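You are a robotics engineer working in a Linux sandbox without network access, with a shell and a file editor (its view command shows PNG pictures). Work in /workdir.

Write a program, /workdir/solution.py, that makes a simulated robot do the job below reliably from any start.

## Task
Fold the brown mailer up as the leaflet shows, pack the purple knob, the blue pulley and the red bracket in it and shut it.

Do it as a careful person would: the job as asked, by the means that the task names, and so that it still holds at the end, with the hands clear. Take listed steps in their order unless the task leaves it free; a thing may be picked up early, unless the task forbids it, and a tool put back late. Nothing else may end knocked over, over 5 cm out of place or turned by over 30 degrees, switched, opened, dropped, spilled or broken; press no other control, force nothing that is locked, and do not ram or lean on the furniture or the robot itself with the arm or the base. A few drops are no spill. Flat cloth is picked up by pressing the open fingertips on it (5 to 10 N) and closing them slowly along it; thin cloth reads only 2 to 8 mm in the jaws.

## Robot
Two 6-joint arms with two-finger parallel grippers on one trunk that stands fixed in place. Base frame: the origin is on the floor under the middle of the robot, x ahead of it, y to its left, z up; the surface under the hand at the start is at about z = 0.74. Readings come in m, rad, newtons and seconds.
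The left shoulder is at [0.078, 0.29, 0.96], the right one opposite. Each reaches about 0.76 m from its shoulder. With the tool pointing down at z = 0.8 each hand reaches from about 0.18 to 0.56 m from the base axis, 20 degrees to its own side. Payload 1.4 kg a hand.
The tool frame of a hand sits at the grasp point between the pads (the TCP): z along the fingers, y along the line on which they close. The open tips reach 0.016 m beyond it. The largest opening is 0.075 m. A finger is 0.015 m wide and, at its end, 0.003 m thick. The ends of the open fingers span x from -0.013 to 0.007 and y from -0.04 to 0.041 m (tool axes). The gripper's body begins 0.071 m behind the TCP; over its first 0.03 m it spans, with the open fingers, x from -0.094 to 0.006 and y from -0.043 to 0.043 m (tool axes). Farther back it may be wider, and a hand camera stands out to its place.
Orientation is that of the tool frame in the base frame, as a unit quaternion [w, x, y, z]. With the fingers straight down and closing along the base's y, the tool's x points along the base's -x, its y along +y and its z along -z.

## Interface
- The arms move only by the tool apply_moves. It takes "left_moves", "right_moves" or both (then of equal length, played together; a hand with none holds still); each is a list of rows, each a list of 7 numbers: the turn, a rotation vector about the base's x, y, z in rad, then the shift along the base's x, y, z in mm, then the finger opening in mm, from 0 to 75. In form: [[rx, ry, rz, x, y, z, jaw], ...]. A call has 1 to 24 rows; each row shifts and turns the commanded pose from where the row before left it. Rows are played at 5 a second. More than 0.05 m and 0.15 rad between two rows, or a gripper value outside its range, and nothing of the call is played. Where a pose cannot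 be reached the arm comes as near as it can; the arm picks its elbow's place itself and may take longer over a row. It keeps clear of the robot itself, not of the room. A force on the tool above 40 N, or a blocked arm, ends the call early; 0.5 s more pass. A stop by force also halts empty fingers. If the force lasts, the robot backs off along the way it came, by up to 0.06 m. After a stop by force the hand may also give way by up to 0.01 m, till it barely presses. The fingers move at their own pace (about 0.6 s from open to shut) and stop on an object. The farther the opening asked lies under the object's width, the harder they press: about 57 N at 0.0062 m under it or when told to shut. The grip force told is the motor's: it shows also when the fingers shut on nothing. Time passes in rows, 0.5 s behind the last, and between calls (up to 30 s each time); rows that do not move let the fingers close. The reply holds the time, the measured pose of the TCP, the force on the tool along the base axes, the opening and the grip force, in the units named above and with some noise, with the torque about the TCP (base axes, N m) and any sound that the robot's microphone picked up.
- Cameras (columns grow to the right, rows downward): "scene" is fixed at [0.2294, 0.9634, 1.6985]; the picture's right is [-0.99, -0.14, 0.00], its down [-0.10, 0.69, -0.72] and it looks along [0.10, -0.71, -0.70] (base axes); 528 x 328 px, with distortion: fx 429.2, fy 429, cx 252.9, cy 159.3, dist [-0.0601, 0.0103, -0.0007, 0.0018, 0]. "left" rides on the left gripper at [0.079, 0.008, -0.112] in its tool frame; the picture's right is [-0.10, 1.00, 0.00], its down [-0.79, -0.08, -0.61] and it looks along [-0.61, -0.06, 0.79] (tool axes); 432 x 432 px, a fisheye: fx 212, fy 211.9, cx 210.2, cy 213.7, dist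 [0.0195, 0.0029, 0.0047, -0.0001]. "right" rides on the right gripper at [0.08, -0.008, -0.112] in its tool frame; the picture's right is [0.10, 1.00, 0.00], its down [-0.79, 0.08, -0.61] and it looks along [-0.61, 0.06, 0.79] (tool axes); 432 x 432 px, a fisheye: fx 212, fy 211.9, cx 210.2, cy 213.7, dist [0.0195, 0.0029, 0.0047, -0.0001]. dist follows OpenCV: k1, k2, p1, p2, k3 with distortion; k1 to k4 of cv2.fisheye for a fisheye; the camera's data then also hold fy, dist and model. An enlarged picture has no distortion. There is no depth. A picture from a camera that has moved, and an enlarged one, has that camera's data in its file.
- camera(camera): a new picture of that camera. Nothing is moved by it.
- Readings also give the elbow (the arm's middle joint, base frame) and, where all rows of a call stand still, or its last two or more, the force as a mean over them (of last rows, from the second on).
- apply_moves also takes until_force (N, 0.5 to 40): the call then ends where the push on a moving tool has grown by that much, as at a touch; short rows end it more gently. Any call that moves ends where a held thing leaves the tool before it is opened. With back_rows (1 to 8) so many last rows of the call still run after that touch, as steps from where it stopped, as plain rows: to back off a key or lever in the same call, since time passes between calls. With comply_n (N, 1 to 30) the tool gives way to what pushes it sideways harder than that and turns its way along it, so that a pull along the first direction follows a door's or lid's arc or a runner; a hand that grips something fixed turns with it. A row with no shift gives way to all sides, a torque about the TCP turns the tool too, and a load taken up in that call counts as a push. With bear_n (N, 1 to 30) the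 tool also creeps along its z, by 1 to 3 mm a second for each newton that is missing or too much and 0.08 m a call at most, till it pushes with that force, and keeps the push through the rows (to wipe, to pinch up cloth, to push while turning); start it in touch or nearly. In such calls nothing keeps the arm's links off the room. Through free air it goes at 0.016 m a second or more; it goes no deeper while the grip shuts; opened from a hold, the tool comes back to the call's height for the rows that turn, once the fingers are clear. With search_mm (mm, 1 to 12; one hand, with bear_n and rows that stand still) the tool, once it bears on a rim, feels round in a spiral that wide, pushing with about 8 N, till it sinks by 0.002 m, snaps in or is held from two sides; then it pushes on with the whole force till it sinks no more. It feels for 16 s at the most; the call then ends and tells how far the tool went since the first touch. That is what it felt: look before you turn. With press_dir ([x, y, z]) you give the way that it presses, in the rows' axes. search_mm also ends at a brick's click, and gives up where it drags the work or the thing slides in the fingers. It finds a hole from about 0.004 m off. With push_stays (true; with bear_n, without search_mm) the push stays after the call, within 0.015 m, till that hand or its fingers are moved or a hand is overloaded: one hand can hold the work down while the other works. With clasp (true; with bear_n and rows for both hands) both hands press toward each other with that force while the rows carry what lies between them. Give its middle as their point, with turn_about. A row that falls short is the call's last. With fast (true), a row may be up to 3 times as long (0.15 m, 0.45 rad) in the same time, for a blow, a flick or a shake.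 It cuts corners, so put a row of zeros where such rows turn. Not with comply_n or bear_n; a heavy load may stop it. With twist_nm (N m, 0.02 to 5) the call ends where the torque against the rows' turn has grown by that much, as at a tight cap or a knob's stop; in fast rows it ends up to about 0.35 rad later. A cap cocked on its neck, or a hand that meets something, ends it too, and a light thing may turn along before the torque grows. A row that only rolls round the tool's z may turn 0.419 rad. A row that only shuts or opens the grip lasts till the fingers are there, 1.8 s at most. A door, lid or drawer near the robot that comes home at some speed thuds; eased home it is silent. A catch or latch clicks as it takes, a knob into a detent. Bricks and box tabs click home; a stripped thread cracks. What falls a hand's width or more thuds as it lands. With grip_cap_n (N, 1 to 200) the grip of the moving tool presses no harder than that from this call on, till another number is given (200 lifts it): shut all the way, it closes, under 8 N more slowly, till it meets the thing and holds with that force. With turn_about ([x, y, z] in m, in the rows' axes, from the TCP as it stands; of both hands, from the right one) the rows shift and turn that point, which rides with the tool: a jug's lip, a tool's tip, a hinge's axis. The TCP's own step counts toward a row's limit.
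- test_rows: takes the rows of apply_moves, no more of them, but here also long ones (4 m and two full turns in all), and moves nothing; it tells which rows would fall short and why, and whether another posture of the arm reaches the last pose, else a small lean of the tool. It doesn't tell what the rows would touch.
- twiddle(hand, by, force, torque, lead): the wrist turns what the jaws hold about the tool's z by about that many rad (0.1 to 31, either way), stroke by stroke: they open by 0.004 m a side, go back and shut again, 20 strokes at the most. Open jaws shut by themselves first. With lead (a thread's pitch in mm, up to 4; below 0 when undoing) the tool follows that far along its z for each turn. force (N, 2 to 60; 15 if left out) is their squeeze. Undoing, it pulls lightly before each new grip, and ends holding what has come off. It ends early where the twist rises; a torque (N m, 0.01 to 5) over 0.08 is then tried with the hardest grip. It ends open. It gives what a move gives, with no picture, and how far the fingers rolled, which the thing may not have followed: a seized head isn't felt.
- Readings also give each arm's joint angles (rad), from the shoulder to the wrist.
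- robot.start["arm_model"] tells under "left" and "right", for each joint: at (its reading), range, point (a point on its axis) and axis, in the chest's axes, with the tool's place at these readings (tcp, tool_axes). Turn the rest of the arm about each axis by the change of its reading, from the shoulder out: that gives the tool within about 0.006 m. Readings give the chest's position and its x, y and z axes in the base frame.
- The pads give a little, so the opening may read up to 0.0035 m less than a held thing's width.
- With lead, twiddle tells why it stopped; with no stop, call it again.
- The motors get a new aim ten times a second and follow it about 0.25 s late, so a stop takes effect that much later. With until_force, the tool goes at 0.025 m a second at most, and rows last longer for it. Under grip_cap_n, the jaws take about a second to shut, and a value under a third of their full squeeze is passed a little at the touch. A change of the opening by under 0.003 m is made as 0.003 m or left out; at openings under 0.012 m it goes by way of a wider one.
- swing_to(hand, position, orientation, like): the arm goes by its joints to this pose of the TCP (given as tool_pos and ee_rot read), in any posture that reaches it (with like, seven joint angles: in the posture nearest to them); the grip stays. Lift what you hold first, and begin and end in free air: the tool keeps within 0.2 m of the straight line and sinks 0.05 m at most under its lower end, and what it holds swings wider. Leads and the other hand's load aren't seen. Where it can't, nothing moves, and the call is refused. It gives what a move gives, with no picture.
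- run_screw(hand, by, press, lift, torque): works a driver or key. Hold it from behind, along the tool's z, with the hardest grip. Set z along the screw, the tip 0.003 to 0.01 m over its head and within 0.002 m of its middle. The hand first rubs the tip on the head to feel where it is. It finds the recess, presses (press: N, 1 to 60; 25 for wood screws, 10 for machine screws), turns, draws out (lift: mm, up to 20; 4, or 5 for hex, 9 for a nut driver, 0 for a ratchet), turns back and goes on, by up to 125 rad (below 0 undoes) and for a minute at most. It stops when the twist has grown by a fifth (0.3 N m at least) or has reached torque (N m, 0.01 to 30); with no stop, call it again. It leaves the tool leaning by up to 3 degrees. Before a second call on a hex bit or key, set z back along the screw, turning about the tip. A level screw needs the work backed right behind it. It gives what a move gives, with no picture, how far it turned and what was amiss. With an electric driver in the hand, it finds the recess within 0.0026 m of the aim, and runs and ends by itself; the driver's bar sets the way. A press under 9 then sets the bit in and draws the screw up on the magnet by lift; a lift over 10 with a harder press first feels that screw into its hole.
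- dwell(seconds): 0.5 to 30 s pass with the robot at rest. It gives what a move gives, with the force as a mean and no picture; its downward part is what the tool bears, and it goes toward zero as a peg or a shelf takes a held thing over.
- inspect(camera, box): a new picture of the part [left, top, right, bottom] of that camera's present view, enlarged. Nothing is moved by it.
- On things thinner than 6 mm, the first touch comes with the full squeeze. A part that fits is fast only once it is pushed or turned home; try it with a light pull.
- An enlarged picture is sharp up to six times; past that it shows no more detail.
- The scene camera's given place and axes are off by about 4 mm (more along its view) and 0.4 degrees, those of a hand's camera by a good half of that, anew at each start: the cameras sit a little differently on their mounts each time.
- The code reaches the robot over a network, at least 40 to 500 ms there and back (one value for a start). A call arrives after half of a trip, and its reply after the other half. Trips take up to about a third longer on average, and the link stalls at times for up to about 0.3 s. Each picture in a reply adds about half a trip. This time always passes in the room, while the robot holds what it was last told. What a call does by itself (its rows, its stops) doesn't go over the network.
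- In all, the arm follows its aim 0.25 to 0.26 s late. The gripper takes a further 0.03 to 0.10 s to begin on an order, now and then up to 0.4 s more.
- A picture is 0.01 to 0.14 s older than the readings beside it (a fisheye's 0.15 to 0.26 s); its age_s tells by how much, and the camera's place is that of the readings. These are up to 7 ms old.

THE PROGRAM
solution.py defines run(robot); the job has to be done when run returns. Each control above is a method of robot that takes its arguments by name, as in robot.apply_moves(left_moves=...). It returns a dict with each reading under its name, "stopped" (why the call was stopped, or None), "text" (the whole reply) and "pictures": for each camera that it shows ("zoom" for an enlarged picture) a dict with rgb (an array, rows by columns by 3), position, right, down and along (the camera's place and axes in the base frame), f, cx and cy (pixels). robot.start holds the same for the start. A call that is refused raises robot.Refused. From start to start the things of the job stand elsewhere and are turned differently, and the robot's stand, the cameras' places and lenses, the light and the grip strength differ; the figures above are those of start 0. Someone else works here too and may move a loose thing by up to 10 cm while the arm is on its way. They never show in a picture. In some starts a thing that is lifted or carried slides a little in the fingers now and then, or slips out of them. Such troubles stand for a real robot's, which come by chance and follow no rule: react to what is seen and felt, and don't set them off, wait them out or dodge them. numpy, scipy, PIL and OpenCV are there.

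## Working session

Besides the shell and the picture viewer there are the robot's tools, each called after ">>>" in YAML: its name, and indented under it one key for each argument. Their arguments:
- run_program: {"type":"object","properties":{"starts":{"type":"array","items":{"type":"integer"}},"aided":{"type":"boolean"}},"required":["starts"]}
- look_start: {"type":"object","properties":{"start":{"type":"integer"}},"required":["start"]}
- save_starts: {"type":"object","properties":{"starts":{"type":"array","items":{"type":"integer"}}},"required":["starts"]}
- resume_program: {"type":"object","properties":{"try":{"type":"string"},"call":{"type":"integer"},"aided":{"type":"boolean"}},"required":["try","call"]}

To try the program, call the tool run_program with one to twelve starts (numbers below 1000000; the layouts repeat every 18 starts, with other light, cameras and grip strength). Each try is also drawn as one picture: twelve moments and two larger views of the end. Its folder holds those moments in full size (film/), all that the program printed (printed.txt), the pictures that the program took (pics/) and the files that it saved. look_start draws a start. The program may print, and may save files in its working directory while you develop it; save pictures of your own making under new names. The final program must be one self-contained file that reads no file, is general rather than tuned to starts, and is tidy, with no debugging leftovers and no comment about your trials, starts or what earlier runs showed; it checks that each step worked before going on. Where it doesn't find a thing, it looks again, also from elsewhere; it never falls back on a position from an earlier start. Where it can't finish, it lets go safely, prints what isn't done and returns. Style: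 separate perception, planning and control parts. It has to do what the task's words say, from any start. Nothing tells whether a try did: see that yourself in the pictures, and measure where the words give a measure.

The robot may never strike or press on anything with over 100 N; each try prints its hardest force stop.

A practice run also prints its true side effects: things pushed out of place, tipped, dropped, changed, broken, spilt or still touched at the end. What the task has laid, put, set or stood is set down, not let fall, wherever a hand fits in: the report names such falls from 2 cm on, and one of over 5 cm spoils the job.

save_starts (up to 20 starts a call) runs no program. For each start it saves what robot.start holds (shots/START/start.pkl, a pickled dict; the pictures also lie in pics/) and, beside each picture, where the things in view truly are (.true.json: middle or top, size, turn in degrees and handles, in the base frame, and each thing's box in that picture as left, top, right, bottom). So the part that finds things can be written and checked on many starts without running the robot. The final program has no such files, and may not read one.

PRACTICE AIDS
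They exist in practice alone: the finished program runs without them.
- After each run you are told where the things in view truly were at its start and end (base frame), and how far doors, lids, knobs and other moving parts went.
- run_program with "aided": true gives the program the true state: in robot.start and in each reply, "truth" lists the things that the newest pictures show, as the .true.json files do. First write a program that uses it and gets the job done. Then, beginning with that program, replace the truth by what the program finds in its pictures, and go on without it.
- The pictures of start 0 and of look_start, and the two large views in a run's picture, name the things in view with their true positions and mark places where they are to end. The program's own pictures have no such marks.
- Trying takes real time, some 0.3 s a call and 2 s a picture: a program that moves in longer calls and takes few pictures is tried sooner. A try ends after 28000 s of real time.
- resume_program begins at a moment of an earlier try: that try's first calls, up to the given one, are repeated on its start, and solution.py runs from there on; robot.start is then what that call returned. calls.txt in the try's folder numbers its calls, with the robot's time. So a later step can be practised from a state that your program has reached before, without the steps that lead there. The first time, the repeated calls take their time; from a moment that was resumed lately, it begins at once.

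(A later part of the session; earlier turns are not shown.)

```bash
cd /workdir; ls; ls dev runs; wc -l dev/*.py; cat dev/geo.py
```

```text
dev
pics
runs
shots
solution.py
start0
view
dev:
__pycache__
body.py
cal1.py
cal2.py
ctl.py
dry.py
geo.py
grip.py
mont.py
montage.py
ov.py
pnp.py
rect0.py
tri.py

runs:
002_start1
003_start1
004_start13
005_start13
006_start13
007_start13
008_start13
009_start13
   22 dev/body.py
   19 dev/cal1.py
   21 dev/cal2.py
  189 dev/ctl.py
   15 dev/dry.py
  141 dev/geo.py
   16 dev/grip.py
    7 dev/mont.py
   18 dev/montage.py
   18 dev/ov.py
   46 dev/pnp.py
   20 dev/rect0.py
   25 dev/tri.py
  557 total
import numpy as np, cv2
from scipy.spatial.transform import Rotation as Rot
np.set_printoptions(precision=3,suppress=True,linewidth=200)
TABLE=740.0
THICK=2.8
def rotv(v): return Rot.from_rotvec(np.asarray(v,float)).as_matrix()
def vec(R): return Rot.from_matrix(R).as_rotvec()
def rx(d): return rotv([np.radians(d),0,0])
def ry(d): return rotv([0,np.radians(d),0])
def rz(d): return rotv([0,0,np.radians(d)])
def pose(R=None,p=(0,0,0)):
    T=np.eye(4)
    if R is not None: T[:3,:3]=R
    T[:3,3]=p
    return T
def inv(T): return pose(T[:3,:3].T,-T[:3,:3].T@T[:3,3])
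def app(T,P): return np.asarray(P,float)@T[:3,:3].T+T[:3,3]
def unit(v):
    v=np.asarray(v,float); return v/np.linalg.norm(v,axis=-1,keepdims=True)
def about(p,axis,ang):
    R=rotv(np.asarray(axis,float)*ang); p=np.asarray(p,float); return pose(R,p-R@p)
def quat(q): return Rot.from_quat([q[1],q[2],q[3],q[0]]).as_matrix()
def tool_read(r,h): return pose(quat(r[h+'_ee_rot']),1000*np.array(r[h+'_tool_pos']))

class Cam:
    def __init__(s,p):
        s.rgb=p['rgb']; s.f=np.array([p['f'],p.get('fy',p['f'])]); s.c=np.array([p['cx'],p['cy']])
        s.model=p.get('model','pin'); s.dist=np.array(p.get('dist',[0]*5),float)
        R=np.stack([p['right'],p['down'],p['along']],1); u,_,v=np.linalg.svd(R)
        s.T=pose(u@v,1000*np.array(p['position']))
    def proj_cam(s,X):
        X=np.asarray(X,float); k=s.dist
        if s.model=='fisheye':
            r=np.maximum(np.hypot(X[...,0],X[...,1]),1e-9); t=np.arctan2(r,X[...,2]); t2=t*t
            d=t*(1+t2*(k[0]+t2*(k[1]+t2*(k[2]+t2*k[3]))))
            xy=X[...,:2]*(d/r)[...,None]
        else:
            xy=X[...,:2]/np.maximum(X[...,2:],1e-6)
            if s.model=='radial':
                x,y=xy[...,0],xy[...,1]; r2=x*x+y*y; g=1+r2*(k[0]+r2*(k[1]+r2*k[4]))
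                xy=np.stack([x*g+2*k[2]*x*y+k[3]*(r2+2*x*x),y*g+k[2]*(r2+2*y*y)+2*k[3]*x*y],-1)
        return xy*s.f+s.c
    def proj(s,P,T=None): return s.proj_cam(app(inv(s.T if T is None else T),P))
    def rays(s,px):
        xy=(np.asarray(px,float)-s.c)/s.f; k=s.dist
        if s.model=='fisheye':
            d=np.maximum(np.linalg.norm(xy,axis=-1),1e-9); t=d.copy()
            for _ in range(8):
                t2=t*t; t=d/(1+t2*(k[0]+t2*(k[1]+t2*(k[2]+t2*k[3]))))
            return np.concatenate([xy*(np.sin(t)/d)[...,None],np.cos(t)[...,None]],-1)
        g=xy.copy()
        for _ in range(6):
            X=np.concatenate([g,np.ones(g.shape[:-1]+(1,))],-1)
            g=g+xy-(s.proj_cam(X)-s.c)/s.f
        return unit(np.concatenate([g,np.ones(g.shape[:-1]+(1,))],-1))
    def on_plane(s,px,z,T=None):
        T=s.T if T is None else T
        d=s.rays(px)@T[:3,:3].T
        return T[:3,3]+d*((z-T[2,3])/d[...,2])[...,None]

# panels: name -> (parent, hinge point, hinge axis, outline)
def _panels():
    P={}
    notch=[(-120+10.5*np.sin(a),10.5*np.cos(a)) for a in np.linspace(0,np.pi,7)]
    P['floor']=(None,None,None,[(-61.5,-98.2),(61.5,-98.2),(61.5,98.2),(-61.5,98.2)])
    P['front']=('floor',(-61.5,0),(0,1),[(-61.5,-95.3),(-61.5,95.3),(-120,95.3)]+notch+[(-120,-95.3)])
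    P['back']=('floor',(61.5,0),(0,-1),[(61.5,-95.3),(119.2,-95.3),(119.2,95.3),(61.5,95.3)])
    P['lid']=('back',(119,0),(0,-1),[(119.2,-87.3),(238.6,-87.3),(238.6,87.3),(119.2,87.3)])
    arc=[(269+22*np.sin(a),-60.7-22*np.cos(a)) for a in np.linspace(0,np.pi/2,5)]
    P['tuck']=('lid',(238.6,0),(0,-1),[(238.6,-82.7)]+arc+[(u,-v) for u,v in arc[::-1]]+[(238.6,82.7)])
    for n,s in (('L',1),('R',-1)):
        m=lambda pts:[(u,s*v) for u,v in (pts if s>0 else pts[::-1])]
        ear=[(64.8,95),(117.3,95),(115.3,127.8),(101.7,152.5),(68.7,152.5),(64.8,148.5)]
        P['bear'+n]=('back',(0,s*95),(s,0),m(ear))
        P['fear'+n]=('front',(0,s*95),(s,0),m([(-u-0.3,v) for u,v in ear[::-1]]))
        P['outer'+n]=('floor',(0,s*98.3),(s,0),m([(-61.5,98.2),(61.5,98.2),(63,103.5),(63,156.4),(-63,156.4),(-63,103.5)]))
        P['top'+n]=('outer'+n,(0,s*156.4),(s,0),m([(-58.7,156.4),(58.7,156.4),(58.7,163),(-58.7,163)]))
        P['inner'+n]=('top'+n,(0,s*163),(s,0),m([(-58.7,163),(58.7,163),(56,219),(44,219),(42,222.3),(22.7,222.3),(21,219),(-21,219),(-22.7,222.3),(-42,222.3),(-44,219),(-56,219)]))
        P['wing'+n]=('lid',(0,s*87),(s,0),m([(122,87.3),(231.7,87.3),(215,136),(172.7,136),(157.7,128.5),(144.3,120),(134.3,112),(127.7,103.5),(123.7,95)]))
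    return {k:(a,b,c,np.array(d,float)) for k,(a,b,c,d) in P.items()}
PANELS=_panels()
TRUE={'front':'front wall','back':'back wall','lid':'lid','tuck':'tuck flap'}
for n,w in (('L','left'),('R','right')):
    TRUE.update({'bear'+n:w+' back ear','fear'+n:w+' front ear','outer'+n:w+' outer wall','top'+n:w+' wall top','inner'+n:w+' inner wall','wing'+n:w+' lid wing'})
def panel_poses(ang):
    """box frame: origin on the table under the floor's middle; panels lie z=0..THICK"""
    T={}
    for k,(par,p,ax,_) in PANELS.items():
        T[k]=np.eye(4) if par is None else T[par]@about([p[0],p[1],THICK/2],[ax[0],ax[1],0],np.radians(ang.get(k,0)))
    return T
def truth_box(things):
    for t in things:
        if t['name']=='brown mailer':
            yaw=(t['yaw']+90+90)%180-90
            return pose(rz(yaw),[1000*t['centre'][0],1000*t['centre'][1],TABLE])
def outline_samples(step=6):
    pts=[];nrm=[]
    polys=[p[3].astype('f4') for p in PANELS.values()]
    for k,(_,_,_,poly) in PANELS.items():
        for a,b in zip(poly,np.roll(poly,-1,0)):
            L=np.linalg.norm(b-a)
            if L<8: continue
            d=(b-a)/L; n=np.array([d[1],-d[0]]); m=max(1,int((L-4)/step))
            for t in (np.arange(m)+.5)/m:
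                p=a+d*(2+t*(L-4))
                if all(cv2.pointPolygonTest(q,tuple(map(float,p+n*o)),False)<0 for q in polys for o in (2,5,9)):
                    pts.append([*p,THICK]);nrm.append([*n,0])
    return np.array(pts),np.array(nrm)

class Kin:
    def __init__(s,model,chest=(0,0,960)):
        idx=[0,1,3,4,5,6]; s.idx=idx
        s.q0=np.array(model['at'])[idx]; s.rng=np.array(model['range'])[idx]
        s.pt=1000*np.array(model['point'])[idx]+chest; s.ax=unit(np.array(model['axis'])[idx])
        R=np.array(model['tool_axes']).T; u,_,v=np.linalg.svd(R)
        s.T0=pose(u@v,1000*np.array(model['tcp'])+chest)
    def chain(s,q):
        T=np.eye(4); pts=[];axs=[]
        for i in range(6):
            pts.append(app(T,s.pt[i])); axs.append(T[:3,:3]@s.ax[i])
            T=T@about(s.pt[i],s.ax[i],q[i]-s.q0[i])
        return T@s.T0,np.array(pts),np.array(axs)
    def fk(s,q): return s.chain(q)[0]
    def jac(s,q):
        T,p,a=s.chain(q)
        return T,np.concatenate([np.cross(a,T[:3,3]-p),a],1).T
    def ik(s,T,q=None,it=40,rng=None,at=(0,0,16.)):
        """nearest joints; at a limit the point `at` is kept and the turn gives way. Returns q, mm short, degrees short"""
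        q=(s.q0 if q is None else np.array(q)).copy(); rng=s.rng if rng is None else rng; q=np.clip(q,*rng.T)
        W=np.array([1,1,1,25,25,25.]); goal=app(T,at)
        for _ in range(it):
            F,p,a=s.chain(q); tip=app(F,at); J=np.concatenate([np.cross(a,tip-p),a],1).T*W[:,None]
            e=np.r_[goal-tip,vec(T[:3,:3]@F[:3,:3].T)]*W; free=np.ones(6,bool)
            for _ in range(3):
                dq=np.zeros(6); A=J[:,free]; dq[free]=np.linalg.solve(A.T@A+2*np.eye(free.sum()),A.T@e)
                hit=((q<=rng[:,0]+1e-9)&(dq<0))|((q>=rng[:,1]-1e-9)&(dq>0))
                if not hit.any(): break
                free&=~hit
            if np.abs(dq).max()<2e-5: break
            q=np.clip(q+dq*min(1,0.25/np.abs(dq).max()),*rng.T)
        return q,(np.linalg.norm(e[:3]),np.degrees(np.linalg.norm(e[3:])/25))
```

```bash
cd /workdir; cat dev/ctl.py; cat solution.py
```

```text
from geo import *
from pnp import *
from scipy.optimize import least_squares
import pickle,time,os
DOWN=np.array([[-1.,0,0],[0,1,0],[0,0,-1]])
HANDS=('left','right'); SIDE={'left':1,'right':-1}
TIP=16.
def lerp(A,B,t):
    return pose(rotv(t*vec(B[:3,:3]@A[:3,:3].T))@A[:3,:3],A[:3,3]+t*(B[:3,3]-A[:3,3]))
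def nsteps(A,B,mm=40,rad=0.13):
    return max(1,int(np.ceil(max(np.linalg.norm(B[:3,3]-A[:3,3])/mm,np.linalg.norm(vec(B[:3,:3]@A[:3,:3].T))/rad))))
P6=lambda x:pose(rotv(np.radians(x[3:])),x[:3])
class Arm:
    SAG=np.array([0,0.05,0.05,0.6,1.4,0])
    SIG=np.array([.3,.3,.4,4,4,4, 20,20,20,.6,.6,1.5, 2,2,4,.3,.3,.4])
    def __init__(s,start,h):
        s.h=h; s.kin=Kin(start['arm_model'][h]); s.x=np.zeros(18); s.obs=[]
        rd=tool_read(start,h); s.M=inv(rd)@Cam(start['pictures'][h]).T
        s.cmd=rd.copy(); s.q=s.kin.ik(rd)[0]; s.jaw=75.; s.goal=rd.copy(); s.qg=s.q.copy()
        s.lag=np.radians([.35,.8,.8,.6,.45,.45]); s.dir=np.zeros(6); s.bias=np.zeros(6); s.apply(s.x)
    def apply(s,x):
        s.x=x; b=pose(None,s.kin.pt[0]); s.base=b@P6(x[6:12])@inv(b); s.mount=s.M@P6(x[12:])
    def gt(s,q):
        T,p,a=s.kin.chain(q)
        c=np.array([(p[1]+p[2])/2,(p[2]+p[3])/2,(p[3]+p[4])/2,p[4],app(T,[-40,0,-110])]); m=np.array([1.4,1,.45,.4,.75])*9.81e-3
        d=c[None]-p[:,None]; t=(-d[...,1]*a[:,None,0]+d[...,0]*a[:,None,1])*m
        return np.sum(t*(np.arange(1,6)[None]>=np.arange(6)[:,None]),1)
    def off(s,q): return np.radians(s.x[:6]+s.SAG*s.gt(q))
    def true(s,q=None):
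        q=s.q if q is None else q
        return s.base@s.kin.fk(q+s.off(q))
    def solve(s,T,q):
        for _ in range(2):
            o=s.off(q); qt,e=s.kin.ik(inv(s.base)@T,q+o,rng=s.kin.rng+o[:,None]+[0.05,-0.05]); q=qt-o
        return q,e
    def fit(s):
        G=[np.radians(s.SAG*s.gt(q)) for q,_ in s.obs]
        def res(x):
            s.apply(x); r=[]
            for (q,C),g in zip(s.obs,G):
                F=s.base@s.kin.fk(q+np.radians(x[:6])+g); T=C@inv(s.mount)
                r.append(np.r_[(T[:3,3]-F[:3,3])/1.0,np.degrees(vec(T[:3,:3]@F[:3,:3].T))/0.2])
            return np.r_[np.ravel(r),x/s.SIG]
        o=least_squares(res,s.x,x_scale=s.SIG); s.apply(o.x)
        s.goal=s.true(s.qg)
        return o.fun[:-18].reshape(-1,6)
class Ctl:
    def __init__(s,robot):
        s.robot=robot; s.start=s.r=robot.start; s.arm={h:Arm(robot.start,h) for h in HANDS}; s.calls=0; s.truth={}; s.seen(robot.start); s.trace=[]; s.npic=0; s.pic=robot.start['pictures']['left']
    def __getstate__(s): return {k:v for k,v in s.__dict__.items() if k not in('robot',)}
    def save(s,name):
        if s.robot: pickle.dump(s,open(f'ck_{name}.pkl','wb'))
        s.log('CHECKPOINT',name,'call',s.calls)
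    @staticmethod
    def load(robot,path):
        s=pickle.load(open(path,'rb')); s.robot=robot; s.trace=[]; return s
    def log(s,*a):
        with open('log.txt' if s.robot else '/dev/stdout','a') as f: print(f"[{s.calls} t={s.r.get('t',0):.0f} w={time.strftime('%M:%S')}]",*a,file=f)
    def seen(s,r):
        s.fresh=[]
        for t in r.get('truth',[]): s.truth[t['name']]=t; s.fresh.append(t['name'])
    def angles(s,*names):
        return {k:round(s.truth['brown mailer '+v]['now'],1) for k,v in TRUE.items() if 'brown mailer '+v in s.fresh and (k in names or (not names and abs(s.truth['brown mailer '+v]['now'])>0.5))}
    def boxnow(s):
        t=s.truth['brown mailer']; return (t['centre'],t['yaw'],t['tilt'])
    def call(s,name,**kw):
        if s.robot is None:
            s.calls+=1
            for a in s.arm.values(): a.q=a.qg.copy()
            return dict(s.r,pictures={c:s.pic for c in ('left','right','scene','zoom')},stopped=None)
        r=getattr(s.robot,name)(**kw); s.calls+=1; s.seen(r)
        if 't' in r:
            s.r=r
            for h,a in s.arm.items(): a.q=a.kin.ik(tool_read(r,h),np.array(r[h+'_joint angles'])[a.kin.idx])[0]
            extra={k:v for k,v in r.items() if k not in('stopped','text','t','truth','pictures','chest position','chest axes') and not k.startswith(('left_','right_')) and 'joints allow' not in k and 'so far' not in k}
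            if r['stopped'] or extra: s.log('!!',r['stopped'] or extra)
            if r['stopped'] and 'now the measured' in r['stopped']:
                for h,a in s.arm.items():
                    if h+'_moves' in kw: a.cmd=tool_read(r,h); a.qg=a.q.copy(); a.goal=a.true()
        return r
    def play(s,paths,ff=True,**opt):
        """paths: hand -> list of (true pose, jaw)"""
        n=max(len(p) for p in paths.values()); rows={}
        for h,p in paths.items():
            a=s.arm[h]; p=list(p)+[p[-1]]*(n-len(p)); rows[h]=[]; ref=a.q.copy(); q=a.qg; worst=(1,None)
            for T,jaw in p:
                q,e=a.solve(T,q)
                if e[0]>3: raise RuntimeError(f'IK short {h} {e} {np.degrees(q)} {T[:3,3]}')
                if e[1]>worst[0]: worst=(round(e[1]),np.round(np.degrees(q)))
                d=q-ref; mv=np.abs(d)>np.radians(0.12); a.dir=np.where(mv,np.sign(d),a.dir*0.8); ref=np.where(mv,q,ref)
                qc=np.clip(q+(a.lag*a.dir if ff else 0)+a.bias,*a.kin.rng.T); C=a.kin.fk(qc); a.qc=qc
                turn=vec(C[:3,:3]@a.cmd[:3,:3].T); sh=C[:3,3]-a.cmd[:3,3]
                k=min(1,0.148/max(np.linalg.norm(turn),1e-9),49.5/max(np.linalg.norm(sh),1e-9)); turn*=k; sh*=k
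                a.cmd=pose(rotv(turn)@a.cmd[:3,:3],a.cmd[:3,3]+sh)
                rows[h].append([*map(float,turn),*map(float,sh),float(jaw)])
            a.goal,a.jaw,a.qg=p[-1][0],p[-1][1],q
            if worst[0]>1: s.log('IK lean',h,worst)
        for k in range(0,n,24):
            r=s.call('apply_moves',**{h+'_moves':v[k:k+24] for h,v in rows.items()},**opt)
            if r['stopped']: break
        for h in paths:
            a=s.arm[h]; s.trace.append((h,a.qc.copy(),a.q.copy(),a.dir.copy(),a.qg.copy(),r))
        return r
    def line(s,h,T,jaw=None,mm=35,rad=0.11,frm=None):
        a=s.arm[h]; A=a.goal if frm is None else frm; n=nsteps(A,T,mm,rad)
        return [(lerp(A,T,(k+1)/n),a.jaw if jaw is None else jaw) for k in range(n)]
    def via(s,h,Ts,jaw=None,mm=35,rad=0.11):
        out=[]; A=s.arm[h].goal
        for T in Ts: out+=s.line(h,T,jaw,mm,rad,A); A=T
        return out
    def go(s,h,*Ts,jaw=None,mm=35,rad=0.11,**opt): return s.play({h:s.via(h,Ts,jaw,mm,rad)},**opt)
    def err(s,h):
        a=s.arm[h]; return app(a.true(),[0,0,TIP])-app(a.goal,[0,0,TIP])
    def look(s,h):
        return Cam(s.call('camera',camera=h)['pictures'][h])
    def snap(s,name,cam='scene',at=None,half=45):
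        if at is None: p=s.call('camera',camera=cam)['pictures'][cam]
        else:
            c=s.scene if cam=='scene' else None
            x,y=c.proj(at); x=np.clip(x,half*1.6,528-half*1.6); y=np.clip(y,half,328-half)
            p=s.call('inspect',camera=cam,box=[int(x-half*1.6),int(y-half),int(x+half*1.6),int(y+half)])['pictures']['zoom']
        if s.robot is None: return p
        s.npic+=1; im=p['rgb'][:,:,::-1].copy(); cv2.putText(im,name,(4,16),0,0.55,(0,255,255),1,cv2.LINE_AA); cv2.imwrite(f's_{s.npic:03d}_{name}.png',im); return p
    def calib_shot(s,h,cam=None):
        a=s.arm[h]; cam=cam or s.look(h)
        if s.robot is None: return
        q=a.kin.ik(cam.T@inv(a.M),a.q)[0]
        Tcb,n,e=fit_flat(cam,inv(a.true(q)@a.mount)@s.B)
        C=s.B@inv(Tcb); d=(C@inv(a.mount))[:3,3]-a.true(q)[:3,3]
        if n>60 and e<0.3: a.obs.append((q,C)); r=a.fit()
        s.log('calib',h,n,round(e,2),'pred err',np.round(d,1),np.round(a.x,1))
def tip_pose(R,p,at=(0,0,TIP)):
    return pose(R,np.asarray(p,float)-R@np.asarray(at,float))
def hand_R(yaw,lean=0,to=0):
    """yaw: where the blade's back points (0 = ahead); the tip is leaned by lean degrees toward azimuth to"""
    return rz(to)@ry(-lean)@rz(-to)@rz(yaw)@DOWN
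PARK={'left':pose(rz(-20)@DOWN,[300,330,1020]),'right':pose(rz(20)@DOWN,[300,-330,1020])}
def calibrate(C):
    for h in HANDS: C.calib_shot(h,Cam(C.start['pictures'][h]))
    views=[((20,110,120),-10,25,-90),((10,120,110),-90,10,0),((30,130,130),-60,45,-80),((20,100,130),-30,8,180),((60,110,120),30,25,0)]
    for p,yaw,lean,to in views:
        C.play({h:C.line(h,pose(hand_R(s*yaw,lean,s*to),app(C.B,np.array(p)*[1,s,1]))) for h,s in SIDE.items()})
        for h in HANDS: C.calib_shot(h)
def status(C,tag,*hs):
    s=' '.join(f"{h[0]}:tip{np.round(app(inv(C.B)@C.arm[h].true(),[0,0,TIP]),1)} err{np.round(C.B[:3,:3].T@C.err(h),1)} F{np.round(C.B[:3,:3].T@C.r[h+'_wrist_force'])}" for h in hs)
    t=C.truth['brown mailer']; b=inv(C.B)@truth_box([t])
    C.log(tag,s,C.angles(),'box',np.round(b[:2,3]),round(np.degrees(vec(b[:3,:3])[2])),t['tilt'])
def bp(C,p,yaw,lean=0,to=0,at=(0,0,TIP)):
    return C.B@tip_pose(hand_R(yaw,lean,to),p,at)
from body import *
from scipy.spatial import cKDTree
def poly_dist(P,poly):
    a=poly; d=np.roll(poly,-1,0)-a; w=P[:,None,:2]-a; t=np.clip((w*d).sum(-1)/(d*d).sum(-1),0,1)
    e=np.linalg.norm(w-t[...,None]*d,axis=-1).min(1)
    cross=((w[...,1]<0)!=(w[...,1]<d[:,1]))&(w[...,0]<d[:,0]*w[...,1]/np.where(d[:,1]==0,1e-9,d[:,1]))
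    e[cross.sum(1)%2==1]=0
    return np.hypot(e,np.maximum(np.abs(P[:,2]-THICK/2)-THICK/2,0))
def cloud(C,h,T,jaw):
    a=C.arm[h]; q,e=a.solve(T,a.kin.ik(T,np.radians([30,30,90,50,90,0]))[0]); T=a.true(q); H=hand_points(jaw)
    A=app(a.base,arm_points(a.kin,q+a.off(q)))
    return np.concatenate([app(T,H),A]),np.r_[H[:,2],np.full(len(A),-300)],q,e
def check(C,tag,ang,**hs):
    out=[tag]; cl={}
    PT=panel_poses(ang)
    for h,(T,jaw) in hs.items():
        P,z,q,e=cloud(C,h,T,jaw); cl[h]=P; far=z<-15
        d={k:poly_dist(app(inv(C.B@PT[k]),P[far]),v[3]).min() for k,v in PANELS.items()}
        pl=np.hypot(np.maximum(P[:,0]-160,0),np.maximum(P[:,2]-850,0)).min()
        out.append(f"{h[0]} q{np.round(np.degrees(q)).astype(int).tolist()} e{e[1]:.0f} tbl{P[far,2].min()-TABLE:.0f} plat{pl:.0f} "+' '.join(f'{k}:{v:.0f}' for k,v in d.items() if v<15))
    if len(cl)==2: out.append(f"hh{cKDTree(cl['left']).query(cl['right'])[0].min():.0f}")
    print(' | '.join(out))
def render(C,ang,views=((200,30),(270,20),(180,89)),size=420,**hs):
    PT=panel_poses(ang); ims=[]
    for az,el in views:
        V=np.array([[0,1,0],[0,0,-1],[-1,0,0]])@ry(el)@rz(-az); im=np.full((size,size,3),255,np.uint8); sc=size/620; items=[]
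        pr=lambda P:(P-[40,0,90])@V.T*sc+[size/2,size/2,0]
        for k,v in PANELS.items():
            Q=pr(app(PT[k],np.c_[v[3],np.full(len(v[3]),THICK/2)])); cv2.fillPoly(im,[np.int32(Q[:,:2])],(170,205,230)); items.append(Q)
        for Q in items: cv2.polylines(im,[np.int32(Q[:,:2])],True,(30,60,110),1)
        for h,(T,jaw) in hs.items():
            for p in pr(app(inv(C.B),cloud(C,h,T,jaw)[0])): cv2.circle(im,(int(p[0]),int(p[1])),0,(0,0,200) if h=='left' else (200,0,0),1)
        ims.append(im)
    return np.hstack(ims)
def HR(yaw,side=0,fore=0):
    """yaw: azimuth of the blade's back; fore: tip leans toward the blade's back; side: tip leans to its left (tool +y)"""
    return rz(yaw)@rx(side)@ry(-fore)@DOWN
def hp(C,p,yaw,side=0,fore=0,y=0,x=None):
    if x is None: x=4 if fore>3 else -7 if fore<-3 else -1.5
    return C.B@tip_pose(HR(yaw,side,fore),p,(x,y,TIP))
import sys; sys.path.insert(0,'/workdir/dev')
from ctl import *
def run(robot):
    C=Ctl.load(robot,'/workdir/runs/006_start13/ck_cal.pkl')
    hold=lambda z:hp(C,[28,-50,z],90,0,30)
    J=50
    def pry(a,r,side=10): return hp(C,[-61.5-r*np.cos(np.radians(a)),30,r*np.sin(np.radians(a))],-90,side,20,-J/2)
    def push(a,r,side=15): return hp(C,[-61.5-r*np.cos(np.radians(a)),30,r*np.sin(np.radians(a))],-90,side,20,0)
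    up=lambda T,z:pose(None,[0,0,z])@T
    if not robot:
        check(C,'pry',{},left=(pry(0,65),J),right=(hold(3),50)); check(C,'over',{'front':140},left=(push(135,45),0),right=(hold(3),50))
    C.play({'right':C.via('right',[hold(30)],jaw=50),'left':C.via('left',[up(pry(0,65),80),up(pry(0,65),15)],jaw=J)})
    C.play({'right':C.via('right',[hold(-20)],mm=12),'left':C.via('left',[up(pry(0,65),-1)],mm=5)}); status(C,'down','left','right')
    C.go('left',up(pry(0,42),-1),mm=6); status(C,'push','left')
    for a in (10,25,45):
        C.go('left',pry(a,42),mm=3); status(C,f'arc{a}','left')
    C.go('left',pry(35,62),pry(10,70),mm=8); status(C,'free','left')
    C.go('left',push(5,72),jaw=0,mm=8);
    C.go('left',push(5,48),push(30,45),push(60,45),mm=8); status(C,'p60','left')
    last=60
    for a in (90,115,140):
        C.go('left',push(last,45),push((last+a)/2,45),push(a,45),mm=10); status(C,f'p{a}','left')
        C.go('left',push(a-25,45),push(a-50,45),mm=12); status(C,'free','left'); last=a-30
    C.snap('end',at=app(C.B,[-30,0,20]),half=60)
    C.save('e')
```

```bash
cd /workdir; cat dev/pnp.py dev/body.py dev/dry.py dev/mont.py; ls start0 start0/pics shots/0 shots/0/pics; cat runs/009_start13/log.txt; cat runs/008_start13/log.txt
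```

```text
from geo import *
OP,ON=outline_samples()
def sample(img,xy):
    return cv2.remap(img,xy[...,0].astype('f4'),xy[...,1].astype('f4'),cv2.INTER_LINEAR,borderMode=cv2.BORDER_CONSTANT)
def edge_hits(cam,img,P,N,Tcb,reach):
    X=app(Tcb,P); p=cam.proj_cam(X); d=np.cross(N,[0,0,1]); t=cam.proj_cam(app(Tcb,P+d))-p; t=unit(t); n=np.stack([t[:,1],-t[:,0]],1)
    n*=np.sign(np.sum(n*(cam.proj_cam(app(Tcb,P+N))-p),1))[:,None]
    o=np.arange(-reach-4,reach+4.01,0.5)
    S=sample(img,p[:,None]+n[:,None]*o[None,:,None])
    R=S[...,0]; hue=(S[...,0]-S[...,1])/(S[...,0]+S[...,1]+10); yel=(S[...,1]-S[...,2])/(S[...,1]+S[...,2]+10)
    g=(R[:,6:-10]-R[:,10:-6]); card=(hue[:,:-16]>0.02)&(hue[:,:-16]<0.25)&(yel[:,:-16]>0.05); green=hue[:,16:]<-0.06
    g=g*card*green; k=g.argmax(1); i=np.arange(len(k)); ok=(g[i,k]>12)&(k>0)&(k<g.shape[1]-1)
    G=(R[:,6:-10]-R[:,10:-6]); k=np.clip(k,1,g.shape[1]-2); a,b,c=G[i,k-1],G[i,k],G[i,k+1]
    off=o[8:-8][k]+0.5*np.clip(0.5*(a-c)/np.minimum(a-2*b+c,-1e-6),-1,1)
    return ok,p+n*off[:,None],n
def fit_flat(cam,Tcb,reaches=(25,20,12,8,5,3,3)):
    img=cv2.GaussianBlur(cam.rgb.astype('f4'),(0,0),0.7)
    for reach in reaches:
        ok,q,n=edge_hits(cam,img,OP,ON,Tcb,reach)
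        P,q,n=OP[ok],q[ok],n[ok]
        if len(P)<15: return Tcb,0,9
        for _ in range(4):
            f=lambda x:np.sum((cam.proj_cam(app(Tcb@pose(rotv(x[3:]/200),x[:3]),P))-q)*n,1)
            r=f(np.zeros(6)); J=np.stack([(f(e*.01)-r)/.01 for e in np.eye(6)],1)
            w=1/(1+(r/(0.25*reach))**2)
            x=-np.linalg.solve(J.T@(J*w[:,None])+1e-3*reach*np.eye(6),J.T@(w*r))
            Tcb=Tcb@pose(rotv(x[3:]/200),x[:3])
    return Tcb,len(P),np.median(np.abs(r))
def draw(cam,Tcb,ang={},scale=2,im=None,col=(0,255,255)):
    if im is None: im=cv2.resize(cam.rgb[:,:,::-1],None,fx=scale,fy=scale,interpolation=cv2.INTER_CUBIC)
    T=panel_poses(ang)
    for k,(_,_,_,poly) in PANELS.items():
        pts=np.concatenate([np.linspace(a,b,6)[:-1] for a,b in zip(poly,np.roll(poly,-1,0))])
        px=(cam.proj_cam(app(Tcb@T[k],np.c_[pts,np.full(len(pts),THICK)]))+.5)*scale-.5
        cv2.polylines(im,[np.clip(px*8,-1e5,1e5).astype(np.int32)],True,col,1,cv2.LINE_AA,3)
    return im
if __name__=='__main__':
    import pickle,json
    for s in range(18):
        d=pickle.load(open(f'shots/{s}/start.pkl','rb'))
        th=sum([json.load(open(f'shots/{s}/pics/000_{c}.true.json'))['things'] for c in ['scene','left','right']],[])
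        B=truth_box(th)
        for h in ['left','right']:
            cam=Cam(d['pictures'][h]); Tcb,n,e=fit_flat(cam,inv(cam.T)@B)
            C=B@inv(Tcb); D=C@inv(cam.T); tool=tool_read(d,h)
            print(s,h,n,round(e,2),'cam err',C[:3,3]-cam.T[:3,3],'rot',np.degrees(vec(D[:3,:3])),'tcp err',(D@tool)[:3,3]-tool[:3,3])
from geo import *
def _box(x,y,z,step=14):
    g=[np.linspace(a,b,max(2,int(np.ceil((b-a)/step))+1)) for a,b in (x,y,z)]
    P=np.stack(np.meshgrid(*g,indexing='ij'),-1); m=np.ones(P.shape[:3],bool); m[1:-1,1:-1,1:-1]=False
    return P[m]
def _tube(a,b,r,step=16):
    a,b=np.array(a,float),np.array(b,float); d=unit(b-a); e=unit(np.cross(d,[0.31,0.57,0.76])); f=np.cross(d,e)
    t=np.linspace(0,2*np.pi,max(6,int(2*np.pi*r/step)),endpoint=False); ring=r*(np.cos(t)[:,None]*e+np.sin(t)[:,None]*f)
    n=max(2,int(np.linalg.norm(b-a)/step)+2)
    return np.concatenate([(np.linspace(a,b,n)[:,None]+ring).reshape(-1,3),[a,b]])
def _finger():
    z=np.array([16,8,0,-10,-20,-30,-41,-47,-60.]); back=np.array([-7,-15,-23,-32,-42,-52,-70,-92,-92.]); th=np.array([2.5,4,5.5,9,13,18,22,24,24])
    return np.array([(x,y,zz) for zz,b,t in zip(z,back,th) for x in np.linspace(b,5,int((5-b)/10)+2) for y in (0,t)])
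FINGER=_finger()
PALM=np.concatenate([_box((-96,8),(-45,45),(-96,-71)),_tube((-44,0,-96),(-44,0,-196),30),_box((-14,75),(-14,14),(-128,-116)),_box((66,98),(-24,24),(-138,-100))])
RAIL=_box((-92,6),(-46,36),(-71,-61),20)
def hand_points(jaw):
    f=np.concatenate([FINGER,RAIL])+[0,jaw/2,0]
    return np.concatenate([f,f*[1,-1,1],PALM])
def arm_points(kin,q):
    T,p,a=kin.chain(q); W=app(T,[-44,0,-166]); d=unit(p[4]-W)
    return np.concatenate([_tube(W+20*d,W+85*d,31,22),_tube(p[3]-35*a[3],p[3]+35*a[3],33,22),_tube(p[3],W+45*d,25,22),_tube(p[2],p[3],33,30),_tube(p[2]-45*a[2],p[2]+45*a[2],40,30),_tube(p[1],p[2],35,30)])
"""dry run of solution.py: python3 dev/dry.py START"""
import sys,os,json,pickle,runpy
sys.path.insert(0,'/workdir/dev')
import ctl
class Fake:
    def __bool__(s): return False
s=int(sys.argv[1]); f=Fake(); f.start=pickle.load(open(f'/workdir/shots/{s}/start.pkl','rb'))
f.start['truth']=sum([json.load(open(f'/workdir/shots/{s}/pics/000_{c}.true.json'))['things'] for c in ['scene','left','right']],[])
i0=ctl.Ctl.__init__
def init(self,robot): i0(self,robot); self.robot=None
ctl.Ctl.__init__=init
l0=ctl.Ctl.load
ctl.Ctl.load=staticmethod(lambda robot,path:l0(None,path))
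os.makedirs('/tmp/dry',exist_ok=True); os.chdir('/tmp/dry')
runpy.run_path('/workdir/solution.py')['run'](f)
import sys,glob,cv2
sys.path.insert(0,'/workdir/dev')
from montage import grid
f=sorted(sum([glob.glob(a) for a in sys.argv[3:]],[]))
sc=float(sys.argv[2])
ims=[cv2.resize(cv2.imread(x),None,fx=sc,fy=sc,interpolation=cv2.INTER_AREA if sc<1 else cv2.INTER_CUBIC) for x in f]
cv2.imwrite('/workdir/view/a.png',grid(ims,int(sys.argv[1])))
shots/0:
pics
start.pkl

shots/0/pics:
000_left.json
000_left.png
000_left.true.json
000_right.json
000_right.png
000_right.true.json
000_scene.json
000_scene.png
000_scene.true.json

start0:
pics

start0/pics:
000_left.json
000_left.png
000_right.json
000_right.png
000_scene.json
000_scene.png
[19 t=30 w=44:03] down l:tip[-104.4   29.6    9.5] err[-2.3  3.4  4.8] F[-2.  3. 11.] r:tip[ 28.5 -44.3   5.9] err[ 0.5  2.2 23.9] F[-3. -5. 16.] {} box [3. 3.] 0 0
[20 t=31 w=44:07] push l:tip[-101.3   31.9    6.7] err[-22.2   5.7   2. ] F[-6.  2. 13.] {} box [3. 3.] 0 0
[21 t=32 w=44:12] arc10 l:tip[-88.9  30.5  11.3] err[-10.5   4.2  -1.7] F[-3.  0. -2.] {} box [3. 4.] -1 0
[22 t=34 w=44:16] arc25 l:tip[-74.7  24.6  24.9] err[ 0.5 -1.6  1.5] F[-1. -1. -2.] {} box [5. 6.] -1 0
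[23 t=36 w=44:21] arc45 l:tip[-66.2  25.3  37.5] err[ 0.6 -0.9  2.1] F[ 0. -1. -2.] {} box [5. 6.] -1 0
[24 t=38 w=44:26] free l:tip[-108.6   30.1   14.2] err[-2.6  3.9 -3.7] F[1. 1. 1.] {} box [5. 6.] -1 0
[25 t=39 w=44:29] !! {'left hand out of reach, approached as far as the arm can': "row 2 (row 2: the arm would meet the robot's body; short by 0.004 m and 0.017 rad)"}
[26 t=42 w=44:35] p60 l:tip[-66.   24.   48.3] err[18.3 -2.3  8. ] F[-1. -0. -1.] {} box [5. 6.] -1 0
[27 t=43 w=44:39] p90 l:tip[-44.5  25.4  53.6] err[17.4 -0.9  7.3] F[-3.  1.  0.] {} box [5. 6.] -1 0
[28 t=45 w=44:43] free l:tip[-81.2  30.5  32.5] err[15.1  4.3  2.2] F[ 1. -0.  1.] {} box [5. 6.] -1 0
[29 t=47 w=44:49] p115 l:tip[-24.3  25.5  50.4] err[18.5 -0.8  8.3] F[-3.  1.  0.] {} box [5. 6.] -1 0
[30 t=49 w=44:53] free l:tip[-64.   28.6  48.4] err[16.8  2.4  6.3] F[ 3. -2. -0.] {} box [5. 6.] -1 0
[31 t=51 w=45:00] p140 l:tip[-21.5  23.4  42.2] err[ 5.9 -2.9 11.9] F[-10.   4.   6.] {} box [6. 6.] -1 0
[32 t=53 w=45:04] free l:tip[-46.   28.8  51.9] err[15.9  2.5  5.6] F[ 3. -1. -2.] {} box [6. 6.] -1 0
[33 t=53 w=45:05] CHECKPOINT e call 33
[19 t=27 w=37:26] down l:tip[ -5.8 189.8   8.6] err[-4.8  0.7  3.1] F[-2.  2.  4.] r:tip[ -1.4 -17.8   2.9] err[-1.4  2.2 22.9] F[-4. -7. 15.] {} box [1. 3.] 0 0
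[20 t=29 w=37:31] push l:tip[ -2.3 182.5   6.9] err[-1.3 14.5  1.4] F[-5.  4.  4.] {} box [1. 3.] 0 0
[21 t=31 w=37:36] arc3 l:tip[ -1.5 182.8  10.4] err[-0.5 14.6 -1.7] F[ 2.  4. -2.] {'outerL': 1.1} box [1. 3.] 0 0
[22 t=32 w=37:40] arc7 l:tip[ -2.1 182.5  17.2] err[-1.1 14.9 -2.3] F[ 1.  3. -2.] {'outerL': 3.1, 'topL': 1.4, 'innerL': 1.1} box [1. 3.] 0 0
[23 t=34 w=37:43] back l:tip[ -5.8 188.6  21.3] err[-4.8  2.2 -0.6] F[ 3. -0. -1.] {'topL': 1.2, 'innerL': 1.3} box [1. 3.] 0 0
[24 t=36 w=37:47] under l:tip[ -1.3 185.   18.1] err[-0.3 12.7  0.4] F[0. 6. 2.] {'topL': 1.1, 'innerL': 1.1} box [1. 3.] 0 0
[25 t=37 w=37:51] arc15 l:tip[ -1.5 182.6  40. ] err[-0.5 14.  -3.8] F[-0.  4. -3.] {'outerL': 7.1, 'topL': 4.6, 'innerL': 4.1} box [1. 3.] 0 0
[26 t=38 w=37:54] arc30 l:tip[ -1.1 170.8  65.9] err[-0.1 15.6 -2.4] F[-0.  5. -0.] {'outerL': 12.4, 'topL': 13.6, 'innerL': 12.7} box [1. 3.] 0 0
[27 t=40 w=38:00] arc60 l:tip[ -0.4 126.2  99.6] err[ 0.6 11.9 -2.8] F[-1.  3. -1.] {'outerL': 27.5, 'topL': 40.9, 'innerL': 14.8} box [1. 3.] 0 0
[28 t=42 w=38:06] free l:tip[ -4.8 199.3  25.2] err[-3.8  0.5 -2.4] F[-1. -0.  1.] {'outerL': 9.7, 'topL': 18.1, 'innerL': 2.7} box [1. 3.] 0 0
[29 t=45 w=38:12] free l:tip[ -4.9 199.4  25.2] err[-3.9  0.6 -2.4] F[-1. -0.  0.] {'outerL': 9.7, 'topL': 18.1, 'innerL': 2.7} box [1. 3.] 0 0
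[29 t=45 w=38:12] CHECKPOINT e call 29
```

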